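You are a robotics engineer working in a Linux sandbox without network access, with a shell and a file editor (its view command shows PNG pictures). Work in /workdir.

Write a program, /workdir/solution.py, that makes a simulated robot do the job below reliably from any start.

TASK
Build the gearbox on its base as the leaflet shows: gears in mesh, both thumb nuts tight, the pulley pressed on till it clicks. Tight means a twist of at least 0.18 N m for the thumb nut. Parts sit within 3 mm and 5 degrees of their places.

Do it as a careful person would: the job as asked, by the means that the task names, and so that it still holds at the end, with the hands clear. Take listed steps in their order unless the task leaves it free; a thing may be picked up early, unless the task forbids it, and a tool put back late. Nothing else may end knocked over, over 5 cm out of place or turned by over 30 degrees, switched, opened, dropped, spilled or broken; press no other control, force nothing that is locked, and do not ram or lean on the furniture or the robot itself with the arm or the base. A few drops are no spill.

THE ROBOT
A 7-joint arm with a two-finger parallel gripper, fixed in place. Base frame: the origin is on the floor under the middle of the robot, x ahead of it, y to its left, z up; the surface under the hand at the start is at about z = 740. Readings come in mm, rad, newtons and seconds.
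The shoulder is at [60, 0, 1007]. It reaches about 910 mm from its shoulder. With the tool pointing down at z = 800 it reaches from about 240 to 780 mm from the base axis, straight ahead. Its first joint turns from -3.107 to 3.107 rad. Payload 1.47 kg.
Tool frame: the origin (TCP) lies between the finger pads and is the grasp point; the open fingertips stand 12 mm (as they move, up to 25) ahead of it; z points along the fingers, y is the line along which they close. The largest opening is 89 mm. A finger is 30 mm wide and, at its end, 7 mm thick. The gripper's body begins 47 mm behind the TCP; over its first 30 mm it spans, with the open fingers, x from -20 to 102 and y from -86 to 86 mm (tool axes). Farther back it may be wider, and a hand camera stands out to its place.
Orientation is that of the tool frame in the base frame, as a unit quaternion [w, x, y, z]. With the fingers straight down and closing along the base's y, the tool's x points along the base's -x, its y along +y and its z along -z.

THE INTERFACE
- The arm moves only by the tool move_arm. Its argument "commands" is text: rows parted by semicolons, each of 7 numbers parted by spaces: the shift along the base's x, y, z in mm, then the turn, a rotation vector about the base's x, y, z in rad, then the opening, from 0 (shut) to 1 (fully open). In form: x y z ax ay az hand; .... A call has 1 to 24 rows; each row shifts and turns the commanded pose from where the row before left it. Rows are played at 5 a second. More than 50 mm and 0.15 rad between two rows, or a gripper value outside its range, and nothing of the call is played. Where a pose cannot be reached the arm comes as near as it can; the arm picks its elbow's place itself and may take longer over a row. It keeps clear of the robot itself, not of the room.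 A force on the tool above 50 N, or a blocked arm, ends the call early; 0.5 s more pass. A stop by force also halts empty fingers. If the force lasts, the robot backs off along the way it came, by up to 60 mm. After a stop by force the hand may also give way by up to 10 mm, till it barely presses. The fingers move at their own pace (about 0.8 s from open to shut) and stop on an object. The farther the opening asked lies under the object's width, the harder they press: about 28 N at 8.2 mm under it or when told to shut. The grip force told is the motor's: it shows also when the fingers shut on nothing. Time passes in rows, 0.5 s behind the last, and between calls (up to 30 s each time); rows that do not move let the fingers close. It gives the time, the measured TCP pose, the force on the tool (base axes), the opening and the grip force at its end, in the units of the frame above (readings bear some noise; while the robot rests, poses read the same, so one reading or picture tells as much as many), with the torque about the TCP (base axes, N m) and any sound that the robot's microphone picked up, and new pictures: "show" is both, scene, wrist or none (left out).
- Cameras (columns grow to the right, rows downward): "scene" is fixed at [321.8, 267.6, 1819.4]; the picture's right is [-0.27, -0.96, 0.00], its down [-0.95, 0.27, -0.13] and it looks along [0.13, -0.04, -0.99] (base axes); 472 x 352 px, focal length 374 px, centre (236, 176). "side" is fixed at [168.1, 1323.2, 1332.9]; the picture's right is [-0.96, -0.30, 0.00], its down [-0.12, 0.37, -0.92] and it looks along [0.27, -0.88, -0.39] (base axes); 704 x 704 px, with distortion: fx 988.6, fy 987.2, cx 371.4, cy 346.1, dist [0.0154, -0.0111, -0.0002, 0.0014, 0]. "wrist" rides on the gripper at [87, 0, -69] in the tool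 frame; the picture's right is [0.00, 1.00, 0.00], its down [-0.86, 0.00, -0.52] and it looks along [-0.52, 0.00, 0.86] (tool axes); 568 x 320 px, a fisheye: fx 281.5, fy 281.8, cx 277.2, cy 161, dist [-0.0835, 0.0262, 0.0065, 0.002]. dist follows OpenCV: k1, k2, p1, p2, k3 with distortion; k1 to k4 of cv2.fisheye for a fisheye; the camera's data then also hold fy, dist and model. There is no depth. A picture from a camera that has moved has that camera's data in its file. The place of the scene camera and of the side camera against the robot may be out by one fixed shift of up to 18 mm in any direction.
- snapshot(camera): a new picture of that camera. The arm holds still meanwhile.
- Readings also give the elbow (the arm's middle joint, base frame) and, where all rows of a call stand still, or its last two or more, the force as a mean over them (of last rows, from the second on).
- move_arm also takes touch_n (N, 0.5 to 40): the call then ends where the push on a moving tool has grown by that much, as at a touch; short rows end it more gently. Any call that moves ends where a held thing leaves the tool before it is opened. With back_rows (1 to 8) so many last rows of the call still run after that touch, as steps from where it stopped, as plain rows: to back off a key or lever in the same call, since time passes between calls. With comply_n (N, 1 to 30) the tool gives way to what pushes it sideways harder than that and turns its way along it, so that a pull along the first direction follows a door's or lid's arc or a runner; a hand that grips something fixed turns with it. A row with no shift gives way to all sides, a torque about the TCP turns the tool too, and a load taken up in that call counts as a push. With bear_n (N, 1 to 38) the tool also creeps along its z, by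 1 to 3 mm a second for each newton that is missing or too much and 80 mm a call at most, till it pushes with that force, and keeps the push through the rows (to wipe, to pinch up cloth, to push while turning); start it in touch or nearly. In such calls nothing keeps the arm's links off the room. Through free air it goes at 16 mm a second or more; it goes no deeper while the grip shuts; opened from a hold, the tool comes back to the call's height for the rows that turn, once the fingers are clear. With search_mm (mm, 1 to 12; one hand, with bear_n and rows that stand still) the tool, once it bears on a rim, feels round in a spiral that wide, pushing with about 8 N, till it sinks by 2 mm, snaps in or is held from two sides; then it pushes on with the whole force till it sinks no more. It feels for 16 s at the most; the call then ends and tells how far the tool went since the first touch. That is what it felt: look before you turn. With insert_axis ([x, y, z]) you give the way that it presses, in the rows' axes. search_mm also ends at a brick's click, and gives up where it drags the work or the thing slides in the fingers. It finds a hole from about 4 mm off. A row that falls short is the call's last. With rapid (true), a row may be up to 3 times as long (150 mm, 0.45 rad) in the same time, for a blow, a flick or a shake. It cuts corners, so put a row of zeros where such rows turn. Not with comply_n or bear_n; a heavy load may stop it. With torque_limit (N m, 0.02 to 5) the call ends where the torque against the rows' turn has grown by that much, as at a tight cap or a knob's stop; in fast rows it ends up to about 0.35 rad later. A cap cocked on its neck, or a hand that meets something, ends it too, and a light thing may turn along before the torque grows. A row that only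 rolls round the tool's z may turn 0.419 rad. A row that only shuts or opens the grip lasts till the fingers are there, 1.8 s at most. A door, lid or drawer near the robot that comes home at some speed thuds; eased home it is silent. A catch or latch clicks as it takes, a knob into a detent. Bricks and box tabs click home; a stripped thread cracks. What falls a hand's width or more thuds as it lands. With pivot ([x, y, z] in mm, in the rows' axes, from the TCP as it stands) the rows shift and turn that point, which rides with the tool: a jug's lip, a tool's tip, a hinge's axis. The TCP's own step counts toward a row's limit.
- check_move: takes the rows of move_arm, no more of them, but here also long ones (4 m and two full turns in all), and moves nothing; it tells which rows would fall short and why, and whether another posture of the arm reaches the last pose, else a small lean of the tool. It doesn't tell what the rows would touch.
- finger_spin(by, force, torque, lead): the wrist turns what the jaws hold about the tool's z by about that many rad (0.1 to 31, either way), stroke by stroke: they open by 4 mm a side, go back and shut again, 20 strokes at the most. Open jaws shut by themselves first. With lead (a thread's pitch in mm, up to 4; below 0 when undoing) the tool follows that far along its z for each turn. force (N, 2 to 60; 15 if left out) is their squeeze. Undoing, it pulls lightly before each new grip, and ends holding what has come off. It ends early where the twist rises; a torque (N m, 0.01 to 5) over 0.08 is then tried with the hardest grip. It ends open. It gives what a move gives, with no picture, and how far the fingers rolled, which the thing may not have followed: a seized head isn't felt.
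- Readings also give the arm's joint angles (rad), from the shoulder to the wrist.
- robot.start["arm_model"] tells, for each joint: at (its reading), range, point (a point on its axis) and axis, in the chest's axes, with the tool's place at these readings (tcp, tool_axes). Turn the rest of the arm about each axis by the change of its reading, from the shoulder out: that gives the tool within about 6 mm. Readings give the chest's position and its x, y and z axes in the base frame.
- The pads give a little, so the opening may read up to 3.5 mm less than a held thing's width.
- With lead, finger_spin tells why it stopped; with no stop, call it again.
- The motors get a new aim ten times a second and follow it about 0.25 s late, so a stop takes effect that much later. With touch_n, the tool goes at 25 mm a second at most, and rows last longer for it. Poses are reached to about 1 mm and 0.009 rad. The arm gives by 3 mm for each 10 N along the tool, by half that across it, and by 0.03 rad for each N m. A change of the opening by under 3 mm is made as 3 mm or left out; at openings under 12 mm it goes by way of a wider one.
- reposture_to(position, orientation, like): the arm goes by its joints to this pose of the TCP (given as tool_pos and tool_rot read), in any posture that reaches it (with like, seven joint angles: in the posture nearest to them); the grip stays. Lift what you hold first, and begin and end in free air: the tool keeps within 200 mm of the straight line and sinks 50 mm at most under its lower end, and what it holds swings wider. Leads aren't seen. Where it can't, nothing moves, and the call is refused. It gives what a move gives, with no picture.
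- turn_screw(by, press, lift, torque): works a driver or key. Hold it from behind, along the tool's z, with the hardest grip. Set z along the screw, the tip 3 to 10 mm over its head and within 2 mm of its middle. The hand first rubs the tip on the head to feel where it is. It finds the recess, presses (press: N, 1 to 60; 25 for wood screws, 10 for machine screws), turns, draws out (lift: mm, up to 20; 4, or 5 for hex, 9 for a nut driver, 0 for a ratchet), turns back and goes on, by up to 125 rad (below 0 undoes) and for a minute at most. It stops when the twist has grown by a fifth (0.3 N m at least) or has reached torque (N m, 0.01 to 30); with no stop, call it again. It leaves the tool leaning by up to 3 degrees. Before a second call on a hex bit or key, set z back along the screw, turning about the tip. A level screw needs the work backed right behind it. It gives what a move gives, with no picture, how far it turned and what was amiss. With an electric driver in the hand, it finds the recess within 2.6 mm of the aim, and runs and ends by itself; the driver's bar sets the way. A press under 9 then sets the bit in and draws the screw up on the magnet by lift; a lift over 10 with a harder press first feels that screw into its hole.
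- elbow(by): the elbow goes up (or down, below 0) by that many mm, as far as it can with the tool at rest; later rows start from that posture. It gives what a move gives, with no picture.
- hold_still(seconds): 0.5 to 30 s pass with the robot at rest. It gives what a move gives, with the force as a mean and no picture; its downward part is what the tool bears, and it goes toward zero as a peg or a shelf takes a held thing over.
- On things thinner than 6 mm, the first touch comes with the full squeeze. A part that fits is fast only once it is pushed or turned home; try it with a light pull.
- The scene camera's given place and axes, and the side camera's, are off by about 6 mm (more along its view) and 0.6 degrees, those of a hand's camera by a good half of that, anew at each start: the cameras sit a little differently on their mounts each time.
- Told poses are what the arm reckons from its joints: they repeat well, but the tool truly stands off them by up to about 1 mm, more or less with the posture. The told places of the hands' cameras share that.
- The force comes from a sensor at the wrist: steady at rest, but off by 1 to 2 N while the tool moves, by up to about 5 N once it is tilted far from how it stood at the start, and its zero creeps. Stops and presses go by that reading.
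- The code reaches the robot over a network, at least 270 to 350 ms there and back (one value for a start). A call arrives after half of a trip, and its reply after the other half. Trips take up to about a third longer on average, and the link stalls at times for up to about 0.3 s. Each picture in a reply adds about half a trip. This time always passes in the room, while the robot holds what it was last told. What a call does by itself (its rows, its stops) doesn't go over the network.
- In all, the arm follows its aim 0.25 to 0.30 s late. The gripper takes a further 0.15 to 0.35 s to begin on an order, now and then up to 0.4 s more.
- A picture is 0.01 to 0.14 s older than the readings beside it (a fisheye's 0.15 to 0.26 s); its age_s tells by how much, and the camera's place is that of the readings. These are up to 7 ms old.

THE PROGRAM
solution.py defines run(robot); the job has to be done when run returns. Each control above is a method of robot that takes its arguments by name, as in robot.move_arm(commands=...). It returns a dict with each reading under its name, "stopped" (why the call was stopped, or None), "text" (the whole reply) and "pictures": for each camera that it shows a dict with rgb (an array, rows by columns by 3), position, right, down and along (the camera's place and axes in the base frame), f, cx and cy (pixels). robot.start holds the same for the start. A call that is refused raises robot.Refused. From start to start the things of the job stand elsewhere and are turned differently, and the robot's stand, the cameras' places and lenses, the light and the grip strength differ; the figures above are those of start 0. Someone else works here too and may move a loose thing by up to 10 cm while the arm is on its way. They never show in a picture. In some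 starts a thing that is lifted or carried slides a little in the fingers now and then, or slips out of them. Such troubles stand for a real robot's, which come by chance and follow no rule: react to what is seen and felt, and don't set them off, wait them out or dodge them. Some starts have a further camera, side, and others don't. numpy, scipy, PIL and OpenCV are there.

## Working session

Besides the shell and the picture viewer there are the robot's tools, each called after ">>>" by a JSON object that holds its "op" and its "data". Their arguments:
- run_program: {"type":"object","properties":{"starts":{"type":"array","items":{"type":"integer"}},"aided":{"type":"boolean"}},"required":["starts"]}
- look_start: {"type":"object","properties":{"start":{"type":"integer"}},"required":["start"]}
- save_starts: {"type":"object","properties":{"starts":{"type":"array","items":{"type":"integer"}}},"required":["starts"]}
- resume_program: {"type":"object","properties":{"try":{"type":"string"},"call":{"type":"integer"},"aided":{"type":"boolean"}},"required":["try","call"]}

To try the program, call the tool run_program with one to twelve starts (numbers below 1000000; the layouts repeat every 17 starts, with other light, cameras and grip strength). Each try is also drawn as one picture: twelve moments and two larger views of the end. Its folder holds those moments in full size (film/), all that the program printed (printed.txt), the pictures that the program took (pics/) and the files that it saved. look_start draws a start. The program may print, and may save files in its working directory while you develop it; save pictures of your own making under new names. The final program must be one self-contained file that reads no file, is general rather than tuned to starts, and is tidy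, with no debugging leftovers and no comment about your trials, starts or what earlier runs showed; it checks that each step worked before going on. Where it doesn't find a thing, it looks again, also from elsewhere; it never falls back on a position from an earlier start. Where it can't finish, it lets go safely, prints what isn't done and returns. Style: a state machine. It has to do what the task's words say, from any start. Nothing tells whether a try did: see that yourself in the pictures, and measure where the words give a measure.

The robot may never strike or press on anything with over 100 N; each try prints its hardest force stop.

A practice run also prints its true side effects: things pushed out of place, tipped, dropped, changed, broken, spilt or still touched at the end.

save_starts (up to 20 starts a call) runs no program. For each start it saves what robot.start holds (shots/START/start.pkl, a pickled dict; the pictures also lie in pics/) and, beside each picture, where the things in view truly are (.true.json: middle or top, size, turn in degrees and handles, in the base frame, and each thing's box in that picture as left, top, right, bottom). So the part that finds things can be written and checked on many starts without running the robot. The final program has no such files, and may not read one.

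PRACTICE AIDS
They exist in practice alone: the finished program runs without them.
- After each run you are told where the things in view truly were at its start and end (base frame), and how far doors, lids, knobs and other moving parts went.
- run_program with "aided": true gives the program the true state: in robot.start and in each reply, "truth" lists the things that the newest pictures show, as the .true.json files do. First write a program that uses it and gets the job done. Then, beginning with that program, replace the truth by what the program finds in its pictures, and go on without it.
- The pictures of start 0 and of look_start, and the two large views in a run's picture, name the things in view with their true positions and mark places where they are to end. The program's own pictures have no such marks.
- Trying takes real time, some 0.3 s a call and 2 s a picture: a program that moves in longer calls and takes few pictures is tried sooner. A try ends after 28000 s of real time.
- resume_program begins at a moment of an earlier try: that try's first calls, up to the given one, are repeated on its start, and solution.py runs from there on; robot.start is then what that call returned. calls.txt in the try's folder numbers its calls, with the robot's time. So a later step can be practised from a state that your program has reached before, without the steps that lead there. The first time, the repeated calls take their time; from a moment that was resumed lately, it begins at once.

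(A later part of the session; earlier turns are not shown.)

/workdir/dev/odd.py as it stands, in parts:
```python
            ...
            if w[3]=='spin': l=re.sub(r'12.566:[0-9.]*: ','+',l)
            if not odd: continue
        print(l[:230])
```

```bash
cd /workdir; sed -i "s/            if not odd: continue/            if 'INJECTED' in l: continue\n            if w[3] in('search','survey') and int(w[1][1:])>20: l=l[:l.index(']')+1]\n            l=l.split(' ',1)[1].replace('flange ','').replace('long ','').replace('dheld [0. 0. 0.] ','').replace('turn 0.0 ','')\n            if not odd: continue/" dev/odd.py; python3 dev/odd.py 19 12 | cut -c1-150;  python3 dev/odd.py 19 2 | cut -c1-150
```

```text
== 019_start12
#15 0 survey ->CHOOSE missing [] be:0.55T59 thumb nut:0.52 cpu39
#42 0 recover ->VERIFY last [-0.6 37.6 18.6]
#45 0 verify ->ADVANC z -0.4 s0.81 views 2 |true [-0.4 1.4 0.6] T0
#54 1 insert ->HOP h -1.9/-5.0 F[0.2 -0.5 -0.1] off[-0. -0.1 0. ] stops 3
#57 1 hop ->INSERT h -1.9/-5.0 F[0.2 -0.5 -0.1] off[0. -1.7 0. ] stops 0
#57 1 insert ->HOP h -0.5/-5.0 F[-0.6 0.4 0.4] off[-0.1 -1.4 0. ] stops 3
#60 1 hop ->INSERT h -0.5/-5.0 F[-0.6 0.4 0.4] off[-0. 1.7 0. ] stops 0
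#60 1 insert ->HOP h -0.0/-5.0 F[0.1 -0.1 0.2] off[-0.2 1.3 0. ] stops 3
#63 1 hop ->INSERT h -0.0/-5.0 F[0.1 -0.1 0.2] off[-1.5 -0.9 0. ] stops 0
#63 1 insert ->HOP h -0.6/-5.0 F[0.3 0.6 0.6] off[-1.5 -0.9 0. ] stops 1
#64 1 hop ->INSERT h -0.6/-5.0 F[0.3 0.6 0.6] off[1.5 -0.8 0. ] stops 0
#64 1 insert ->HOP h -0.6/-5.0 F[-0.6 0.2 0.2] off[1.5 -0.8 0. ] stops 1
#65 1 hop ->INSERT h -0.6/-5.0 F[-0.6 0.2 0.2] off[-1.5 0.8 0. ] stops 0
#77 2 recover ->VERIFY last [0.2 -38.6 18.4]
#80 2 verify ->ADVANC z 1.6 s0.49 views 2 |true [-1.2 3.5 3.6] T32
#82 3 measure ->APPROA pinion shaft [-59.9 350.1 17.1] T0 s0.76 c0.4 w12 sl0 h90 t0 o22.0 True |true [-1.1 2. 0. ] T0
#90 3 recover ->SEARCH last [-49.3 293.6 43.1]
#93 3 search ->CHOOSE missing []
#117 4 recover ->SET_DO last [63.7 241.7 24.1]
#118 4 set_down ->CHOOSE
#142 5 recover ->SEARCH last [23.9 43.9 130.9]
#145 5 search ->CHOOSE missing []
#157 5 insert ->HOP h 9.0/-4.0 F[0. -0.6 0.7] off[0. 0. 0.] stops 1
#158 5 hop ->INSERT h 9.0/-4.0 F[0. -0.6 0.7] off[0. -1.7 0. ] stops 0
#158 5 insert ->HOP h 10.4/-4.0 F[-0.8 -0.3 0.5] off[0. -1.7 0. ] stops 1
#159 5 hop ->INSERT h 10.4/-4.0 F[-0.8 -0.3 0.5] off[-0. 1.7 0. ] stops 0
#159 5 insert ->HOP h 13.4/-4.0 F[0.2 -0.5 0.2] off[-0. 1.7 0. ] stops 1
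#160 5 hop ->INSERT h 13.4/-4.0 F[0.2 -0.5 0.2] off[-1.5 -0.9 0. ] stops 0
#160 5 insert ->RELEAS h -2.5/-4.0 F[-0.4 0.4 1.5] off[-1. -0.7 0. ] stops 3
#175 6 recover ->SEARCH last [-2.3 -145.7 45.3]
#178 6 search ->CHOOSE missing []
#183 6 measure ->APPROA wide spacer [-2.4 -199.3 9.9] T2 s0.73 c1.6 w18 sl0 h90 t2 o28.0 True |true [-0.2 2. 1.1] T0
#207 7 recover ->SEARCH last [-70.9 -105.8 51.3]
#210 7 search ->CHOOSE missing []
#217 7 measure ->APPROA double gear [-93.4 -134.5 -3.3] T16 s0.60 c1.3 w28 sl0 h89 t16 o38.0 True |true [0.1 1.5 0.4] T16
#251 9 recover ->VERIFY last [-0. -38.9 104.1]
#254 9 verify ->ADVANC z -0.7 s0.47 views 2 |true [-0.1 1.3 0.1] T0
#264 10 recover ->VERIFY last [-0.1 80.6 98.8]
#267 10 verify ->ADVANC z 0.1 s0.59 views 2 |true [-0.3 0.6 0.1] T0
#276 11 align ->INSERT dbase [-0.6 -4.8 0. ]/0.78 [0. 0.1 1. ]0/0.24 [0. 0.1 1.5]0/0.24 |true [-0.3 1.1 -0.1] T0
#276 11 insert ->HOP h 63.5/0.0 F[-0.2 0. 0.9] off[0. 0. 0.] stops 1
#277 11 hop ->INSERT h 63.5/0.0 F[-0.2 0. 0.9] off[-0. -1.7 0. ] stops 0
#277 11 insert ->HOP h 63.3/0.0 F[-0.1 -0.2 0.6] off[-0. -1.7 0. ] stops 1
#278 11 hop ->INSERT h 63.3/0.0 F[-0.1 -0.2 0.6] off[-0. 1.7 0. ] stops 0
#278 11 insert ->HOP h 63.2/0.0 F[0.1 -0.1 1. ] off[-0. 1.7 0. ] stops 1
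#279 11 hop ->INSERT h 63.2/0.0 F[0.1 -0.1 1. ] off[-1.5 -0.9 0. ] stops 0
#279 11 insert ->HOP h 63.4/0.0 F[-0.2 -0.2 0.8] off[-1.5 -0.9 0. ] stops 1
#280 11 hop ->INSERT h 63.4/0.0 F[-0.2 -0.2 0.8] off[1.5 -0.8 0. ] stops 0
#280 11 insert ->HOP h 63.2/0.0 F[0. -0.3 0.8] off[1.5 -0.8 0. ] stops 1
#281 11 hop ->INSERT h 63.2/0.0 F[0. -0.3 0.8] off[-1.5 0.8 0. ] stops 0
#281 11 insert ->HOP h 63.2/0.0 F[0.1 -0.2 0.9] off[-1.5 0.8 0. ] stops 1
#282 11 hop ->INSERT h 63.2/0.0 F[0.1 -0.2 0.9] off[1.5 0.9 0. ] stops 0
#282 11 insert ->HOP h 63.2/0.0 F[0.3 -0.3 1.1] off[1.5 0.9 0. ] stops 1
#283 11 hop ->INSERT h 63.2/0.0 F[0.3 -0.3 1.1] off[0. -3.4 0. ] stops 0
#283 11 insert ->HOP h 63.3/0.0 F[0.1 -0.4 0.8] off[0. -3.4 0. ] stops 1
#284 11 hop ->INSERT h 63.3/0.0 F[0.1 -0.4 0.8] off[-0. 3.4 0. ] stops 0
#289 11 verify ->ADVANC z 6.4 s0.30 views 0 |true [-0.1 5.4 0.1] T0
#297 12 recover ->SEARCH last [-10.6 -177.4 90.1]
#300 12 search ->CHOOSE missing []
#312 12 align ->INSERT dheld [0. 0. 2.6] dbase [0. 0. 0.]/0.00 [-0. 0.3 2.6]-0/0.41 [-0. 0.2 3.2]-0/0.42 |true [-0. 0.7 -0. ] T2
#312 12 insert ->HOP h 63.7/48.0 F[0. 0.1 0.1] off[0. 0. 0.] stops 1
#313 12 hop ->INSERT h 63.7/48.0 F[0. 0.1 0.1] off[0. -1.7 0. ] stops 0
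#313 12 insert ->HOP h 62.6/48.0 F[-0.1 -0.3 1.9] off[0. -1.7 0. ] stops 1
#314 12 hop ->INSERT h 62.6/48.0 F[-0.1 -0.3 1.9] off[-0. 1.7 0. ] stops 0
#314 12 insert ->HOP h 62.4/48.0 F[0.1 0.2 1.8] off[0.1 2.5 0. ] stops 5
#319 12 hop ->INSERT h 62.4/48.0 F[0.1 0.2 1.8] off[-1.5 -0.8 0. ] stops 0
#319 12 insert ->HOP h 62.3/48.0 F[0.2 0.2 2. ] off[-1.4 -0.8 0. ] stops 3
#322 12 hop ->INSERT h 62.3/48.0 F[0.2 0.2 2. ] off[1.5 -0.8 0. ] stops 0
#322 12 insert ->HOP h 62.4/48.0 F[0.1 0. 1.5] off[1.5 -0.8 0. ] stops 1
#323 12 hop ->INSERT h 62.4/48.0 F[0.1 0. 1.5] off[-1.5 0.9 0. ] stops 0
#323 12 insert ->HOP h 62.3/48.0 F[0.3 0.2 1.6] off[-1.5 0.9 0. ] stops 3
#326 12 hop ->INSERT h 62.3/48.0 F[0.3 0.2 1.6] off[1.5 0.9 0. ] stops 0
#326 12 insert ->HOP h 62.4/48.0 F[-0.2 0.1 1.7] off[1.5 0.9 0. ] stops 1
#327 12 hop ->INSERT h 62.4/48.0 F[-0.2 0.1 1.7] off[0. -3.4 0. ] stops 0
#327 12 insert ->HOP h 62.2/48.0 F[0.2 0.3 1.7] off[0. -3.2 0. ] stops 3
#330 12 hop ->INSERT h 62.2/48.0 F[0.2 0.3 1.7] off[-0. 3.4 0. ] stops 0
#342 13 recover ->SEARCH last [-55.5 196.9 23.9]
#345 13 search ->CHOOSE missing []
#357 13 align ->INSERT dbase [0.5 4.9 0. ]/0.76 [-0. 0.4 -0.2]-0/0.73 [-0. -0.3 2.1]-0/0.36 |true [0. -0. -0.3] T0
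#369 14 recover ->VERIFY last [0.1 0.4 84.3]
#372 14 verify ->SEARCH z 12.9 s0.42 views 2 |true [0.8 -0.3 12.6] T21
#374 14 search ->CHOOSE missing []
#379 14 measure ->APPROA bearing [1.2 -0.7 67.3] T20 s0.74 c2.4 w28 sl0 h-61 t20 o38.0 True |true [-0.4 0.4 0.7] T21
#393 15 measure ->APPROA bearing [-96. 139.6 -10.6] T62 s0.63 c5.8 w28 sl30 h-91 t32 o38.0 True |true [-0.3 0.6 1.6] T58 cpu4
#403 15 recover ->VERIFY last [0.5 -38.3 106.4]
#406 15 verify ->SEARCH z -1.4 s0.15 views 2 |true [-12.1 14.6 4.6] T0
#408 15 search ->CHOOSE missing []
#444 17 recover ->SEARCH last [-3.6 62.4 96.6]
#447 17 search ->CHOOSE missing []
#452 17 measure ->APPROA thumb nut [-6.6 170.8 -8.3] T2 s0.65 c1.6 w28.2 sl0 h-20 t2 o38.2 True
#456 17 approach ->MEASUR shift [0. 0. 0.] 0.33/T1/z746.2 0.24/T0/z751.0
#459 17 measure ->SEARCH thumb nut [-6.6 170.8 -8.3] T2 s0.65 c1.6 w28.2 sl0 h-20 t2 o38.2 True
#462 17 search ->CHOOSE missing []
#467 17 measure ->APPROA thumb nut [-15.2 226.3 -10.1] T6 s0.65 c2.3 w28.2 sl0 h100 t6 o38.2 True cpu4
#479 17 verify ->SPIN z -3.1 s0.29 views 0
#492 18 press ->VERIFY None:881.5:None None:865.2:None 14:864.6:None 20:863.7:snap None:863.8:None None:863.6:None {'snap'}
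END 500 calls [] 0 left
== 019_start2
#15 0 survey ->CHOOSE missing [] output ge:0.51 pulley:0.65T36 stan:0.55 cpu46
#41 0 recover ->SEARCH last [-69.5 155.3 30.1]
#44 0 search ->SURVEY missing ['bearing']
#49 0 survey ->CHOOSE missing []
#96 2 recover ->SEARCH last [-64. 189.3 15.6]
#99 2 search ->CHOOSE missing []
#123 3 recover ->SEARCH last [7.4 145.2 82.5]
#126 3 search ->CHOOSE missing []
#131 3 measure ->APPROA pinion shaft [-5.8 131.4 -0.7] T101 s0.72 c12.3 w28 sl105 h79 t4 o38.0 False |true [0.6 0.3 -0.4] T101 cpu9
#138 3 carry ->SET_DO
#139 3 set_down ->CHOOSE
#143 3 measure ->APPROA pinion shaft [-127.7 56.4 -5. ] T96 s0.61 c7.4 w12 sl30 h95 t66 o22.0 True |true [-2.5 1.3 -6.1] T101 cpu8
#147 3 approach ->MEASUR shift [0. 0. 0.] 0.56/T96/z759.8 0.60/T101/z758.8
#151 3 measure ->APPROA pinion shaft [-130.1 57.5 -10.6] T100 s0.68 c9.3 w28 sl45 h96 t55 o38.0 True |true [-0. 0.2 -0.6] T101 cpu10
#163 3 verify ->ADVANC z 0.3 s0.26 views 0 |true [0.2 0.4 -0.1] T0
#171 4 recover ->VERIFY last [0.2 0.5 123.6]
#174 4 verify ->ADVANC z -5.5 s0.48 views 2 |true [4.1 20.5 -25.1] T93
#208 7 recover ->VERIFY last [0.7 0.3 107.2]
#211 7 verify ->SEARCH z 25.5 s0.10 views 2
#213 7 search ->CHOOSE missing []
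#226 7 carry EXC Dropped() stopped in row 6: the held thing left the tool; the commanded pose is now the measured one [0. -0.2 0.2] 0.0
#227 7 recover ->SEARCH last [-87.6 44. 44.3]
#230 7 search ->CHOOSE missing []
9 mesh 34.6/22.0
#284 10 recover ->VERIFY last [1.5 79.7 99.7]
#287 10 verify ->ADVANC z -0.1 s0.64 views 2 |true [0.1 -0.4 -0.1] T0
#297 11 recover ->VERIFY last [-0.6 -79.9 101.9]
#300 11 verify ->SEARCH z 12.1 s0.16 views 2
#302 11 search ->CHOOSE missing []
#307 11 choose ->SURVEY standoff [56.5 -178.1 12.9] T0 s0.62 J3 0.3 cpu22
#307 11 survey ->CHOOSE missing []
#324 11 measure ->APPROA standoff [115.8 15.8 -15.1] T90 s0.69 c12.2 w14 sl90 h-19 t1 o24.0 False |true [0.6 -0.2 0. ] T90 cpu9
#331 11 carry ->SET_DO
#332 11 set_down ->CHOOSE
#336 11 measure ->APPROA standoff [-123.9 57. -15.1] T90 s0.62 c12.4 w14 sl90 h-46 t4 o24.0 False |true [1.3 0.7 0. ] T90 cpu14
#344 11 carry ->SET_DO
#346 11 set_down ->CHOOSE
#353 11 measure ->APPROA standoff [-120.5 60.6 -15.1] T90 s0.63 c10.9 w14 sl135 h-44 t45 o20.0 True |true [0.9 1.1 0. ] T90 cpu10
#367 11 verify ->ADVANC z 0.7 s0.55 views 2 |true [0.2 -0.8 -0.1] T180
#378 12 recover ->VERIFY last [0.6 0.4 94.9]
#381 12 verify ->CHOOSE z 8.0 s0.68 views 2 |true [2. -1. 7.9] T11
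#385 12 measure ->APPROA bearing plate [1.7 -1.3 59.2] T12 s0.65 c1.7 w56 sl0 h89 t12 o66.0 True |true [0.2 0.2 -0.3] T11
#426 15 align ->INSERT dbase [-0.3 0.2 0. ]/0.84 [-0.4 -0.1 1.4]0/0.63 [-0.5 -0.1 1.4]0/0.63 |true [-0.1 -0.5 -2.3] T4
#439 16 recover ->SEARCH last [-37.9 160.6 26.6]
#442 16 search ->CHOOSE missing []
#466 17 recover ->SEARCH last [-26.9 85.9 96.9]
#469 17 search ->CHOOSE missing []
#474 17 measure ->APPROA thumb nut [0.7 80.1 69.1] T5 s0.63 c1.3 w28.2 sl0 h60 t5 o38.2 True
#487 18 measure ->APPROA pulley [-88.5 143.2 -6.9] T36 s0.71 c2.3 w32 sl10 h90 t26 o42.0 True cpu3
#499 18 press ->VERIFY None:881.1:None None:865.9:None 14:865.4:None 20:864.6:snap None:864.9:None None:864.8:None {'snap'}
END 507 calls [] 0 left
```

```bash
cd /workdir && python3 dev/odd.py 19 6 | grep -v " hop " | cut -c1-150 | head -42;  python3 dev/odd.py 19 1 | grep -v " hop " | cut -c1-150 | head -42
```

```text
== 019_start6
#15 0 survey ->CHOOSE missing [] cpu35
#64 2 recover ->SEARCH last [-57.1 92.2 70.1]
#67 2 search ->CHOOSE missing []
#74 2 approach ->MEASUR shift [0. 0. 0.] 0.30/T16/z748.1 0.34/T0/z751.0
#77 2 measure ->SEARCH bearing [3.1 207.9 -4.8] T0 s0.85 c1.9 w28 sl0 h30 t0 o38.0 True
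#79 2 search ->CHOOSE missing []
#105 3 recover ->SEARCH last [11.5 92.3 117. ]
#108 3 search ->CHOOSE missing []
#113 3 measure ->APPROA pinion shaft [-42.3 120.1 -9. ] T93 s0.58 c16.3 w12 sl120 h47 t28 o18.0 False |true [-1.7 3.8 -2.4] T101 cpu10
#116 3 approach ->MEASUR shift [0. 0. 0.] 0.51/T97/z757.3 0.63/T101/z757.8
#119 3 measure ->APPROA pinion shaft [-43. 122.1 -11.3] T97 s0.54 c18.2 w28 sl105 h-127 t21 o32.0 False |true [-1. 1.7 -0. ] T101 cpu11
#127 3 carry ->SET_DO
#129 3 set_down ->CHOOSE
#133 3 measure ->APPROA pinion shaft [-123.1 -56. -11.4] T98 s0.54 c9.7 w28 sl45 h-95 t54 o38.0 True |true [-0. 0.9 0.1] T101 cpu9
#147 3 verify ->ADVANC z 0.0 s0.29 views 0 |true [0.3 0.5 -0.3] T0
#155 4 recover ->SET_DO last [57.3 249.5 23.7]
#156 4 set_down ->CHOOSE
#179 5 recover ->VERIFY last [0. -38.3 92.3]
#182 5 verify ->ADVANC z -2.6 s0.30 views 2
#192 6 recover ->SEARCH last [102.7 -329.6 82.9]
#195 6 search ->CHOOSE missing []
#203 6 grasp ->SEARCH opening 88.8 F[0.2 0.1 0.1]
#207 6 search ->CHOOSE missing []
#219 6 align ->INSERT dheld [-0. 0. 1.7] dbase [0.1 -0.3 0. ]/0.80 [-0.1 -0.1 1.7]-0/0.47 [-0.1 -0.1 2. ]-0/0.54 |true [-0.3 3.1 1.7] T0
#223 6 verify ->ADVANC z -5.6 s0.59 views 2 |true [-0.4 4.1 -2.3] T0
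#282 11 align ->INSERT dbase [0.2 -5.4 0. ]/0.77 [-0.1 -0.1 0.2]-0/0.25 [-0.1 -0.1 3. ]-0/0.10 |true [0.2 0.1 0.2] T0
#282 11 insert ->HOP h 62.8/0.0 F[0.2 -0.1 0.8] off[0. 0. 0.] stops 1
#283 11 insert ->HOP h 62.8/0.0 F[0.2 0.2 0.6] off[0. -1.7 0. ] stops 1
#284 11 insert ->HOP h 62.8/0.0 F[0.1 0. 0.6] off[0. 1.7 0. ] stops 1
#285 11 insert ->HOP h 62.8/0.0 F[-0.1 0.1 0.8] off[-1.5 -0.9 0. ] stops 1
#286 11 insert ->HOP h 62.7/0.0 F[0.2 0.2 0.5] off[1.5 -0.8 0. ] stops 1
#287 11 insert ->HOP h 62.6/0.0 F[-0.1 0.4 0.6] off[-1.5 0.9 0. ] stops 1
#288 11 insert ->HOP h 62.7/0.0 F[0. 0.1 0.7] off[1.5 0.9 0. ] stops 1
#289 11 insert ->HOP h 62.9/0.0 F[-0.3 0. 0.5] off[-0. -3.4 0. ] stops 1
#290 11 insert ->HOP h 62.7/0.0 F[0.1 0.2 0.6] off[-0. 3.4 0. ] stops 1
#291 11 insert ->HOP h 62.6/0.0 F[0.2 0.1 0.5] off[-1.5 -2.5 0. ] stops 1
#292 11 insert ->HOP h 62.6/0.0 F[0. 0.2 0.7] off[1.5 -2.5 0. ] stops 1
#293 11 insert ->HOP h 62.7/0.0 F[0.3 0.3 0.5] off[-1.5 2.5 0. ] stops 1
#294 11 insert ->HOP h 62.6/0.0 F[0.1 0.2 0.6] off[1.5 2.6 0. ] stops 1
#299 12 measure ->APPROA bearing plate [-15.3 -242.3 1.2] T1 s0.88 c1.5 w56 sl0 h91 t1 o66.0 True |true [0.3 -0. 0.4] T0
#307 12 recover ->SEARCH last [-14.1 -224.5 61.2]
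== 019_start1
#15 0 survey ->CHOOSE missing [] thumb nut:0.73T51 cpu37
#53 1 recover ->VERIFY last [-0.2 -0.3 29.2]
#56 1 verify ->ADVANC z 2.2 s0.56 views 2 |true [0.3 2.9 3.4] T31
#60 2 approach ->MEASUR shift [0. 0. 0.] 0.33/T1/z751.5 0.33/T0/z751.0
#63 2 measure ->SEARCH bearing [-66.9 249.7 -4.6] T0 s0.81 c1.9 w28 sl0 h90 t0 o38.0 True
#65 2 search ->CHOOSE missing []
#78 2 recover ->SEARCH last [-18.3 49. 84.9]
#81 2 search ->CHOOSE missing []
#117 4 recover ->VERIFY last [-0.3 0.1 55.4]
#120 4 verify ->SEARCH z 10.2 s0.26 views 2
#122 4 search ->SURVEY missing ['plain shaft']
#127 4 survey ->CHOOSE missing []
#144 4 measure ->APPROA plain shaft [43.1 4.5 -2.7] T119 s0.46 c14.8 w8 sl105 h-24 t14 o18.0 False |true [1.2 -0.6 -0.5] T117 cpu8
#151 4 carry ->SET_DO
#152 4 set_down ->CHOOSE
#156 4 measure ->APPROA plain shaft [-120.7 -2.4 -15.3] T85 s0.81 c8.1 w8 sl45 h-89 t40 o18.0 True |true [1. 0.3 -0.8] T93 cpu9
#166 4 insert ->HOP h 7.7/-4.0 F[-0.2 -0.1 1. ] off[0. 0. 0.] stops 1
#180 5 recover ->VERIFY last [0.2 -38.9 92.6]
#183 5 verify ->ADVANC z -2.7 s0.41 views 2 |true [0.2 -3.5 5.9] T6
#192 6 insert ->HOP h 83.8/10.0 F[0.3 0.4 0.6] off[0. 0. 0.] stops 1
#193 6 insert ->RELEAS h 37.1/10.0 F[-0.4 0.6 1.2] off[0. -1.6 0. ] stops 3
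#199 6 verify ->ADVANC z -0.6 s0.52 views 2 |true [0.3 0.4 -0.1] T0
#211 7 recover ->VERIFY last [-0.1 -0.2 90.1]
#214 7 verify ->CHOOSE z 36.1 s0.61 views 2 |true [0.3 -0.1 35.9] T0
#225 7 insert ->MESH h 46.2/10.0 F[0. 0.3 1.2] off[-0.1 0.1 0. ] turn -3.8 stops 3
7 mesh 46.2/10.0
#228 7 insert ->MESH h 46.3/10.0 F[0.2 0.2 0.8] off[-0. 0.1 0. ] turn 1.5 stops 3
7 mesh 46.3/10.0
#231 7 insert ->MESH h 46.2/10.0 F[0.1 0.1 1. ] off[0. 0.2 0. ] turn 6.7 stops 3
7 mesh 46.2/10.0
#234 7 insert ->MESH h 46.1/10.0 F[0.1 0.3 0.8] off[0.1 0.3 0. ] turn 12.0 stops 3
7 mesh 46.1/10.0
#237 7 insert ->MESH h 46.1/10.0 F[0. 0.2 0.6] off[0.1 0.4 0. ] turn 17.2 stops 3
7 mesh 46.1/10.0
#240 7 insert ->MESH h 46.0/10.0 F[0.1 0.3 0.7] off[0.1 0.5 0. ] turn 22.5 stops 3
7 mesh 46.0/10.0
#243 7 insert ->MESH h 46.0/10.0 F[-0.1 0.2 0.6] off[0.1 0.6 0. ] turn 27.8 stops 3
7 mesh 46.0/10.0
#246 7 insert ->MESH h 46.2/10.0 F[0.1 0.1 1.1] off[0.1 0.7 0. ] turn -22.2 stops 3
7 mesh 46.2/10.0
#249 7 insert ->MESH h 46.3/10.0 F[0. 0.4 1.4] off[0.2 0.7 0. ] turn -17.0 stops 3
```

```bash
cd /workdir; wc -l src/*; ls dev bak
```

```text
  320 src/p1_geometry.py
  214 src/p2_shapes.py
  387 src/p3_vision.py
  119 src/p4_bench.py
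  137 src/p5_arm.py
  198 src/p6_plan.py
  516 src/p7_build.py
 1891 total
bak:
src_a
src_b
src_c

dev:
base.py
build.sh
cal.pkl
cal0.py
cal1.py
det0.py
det1.py
drops.py
ed.py
exp1.py
exp2.py
exp3.py
exp4.py
exp5.py
exp6.py
explib.py
load.py
meas.py
mosaic.py
mount16.pkl
names.py
odd.py
plan0.py
show.py
spy.py
st.pkl
start0.pkl
t1.py
t2.py
tr.py
trace.py
```

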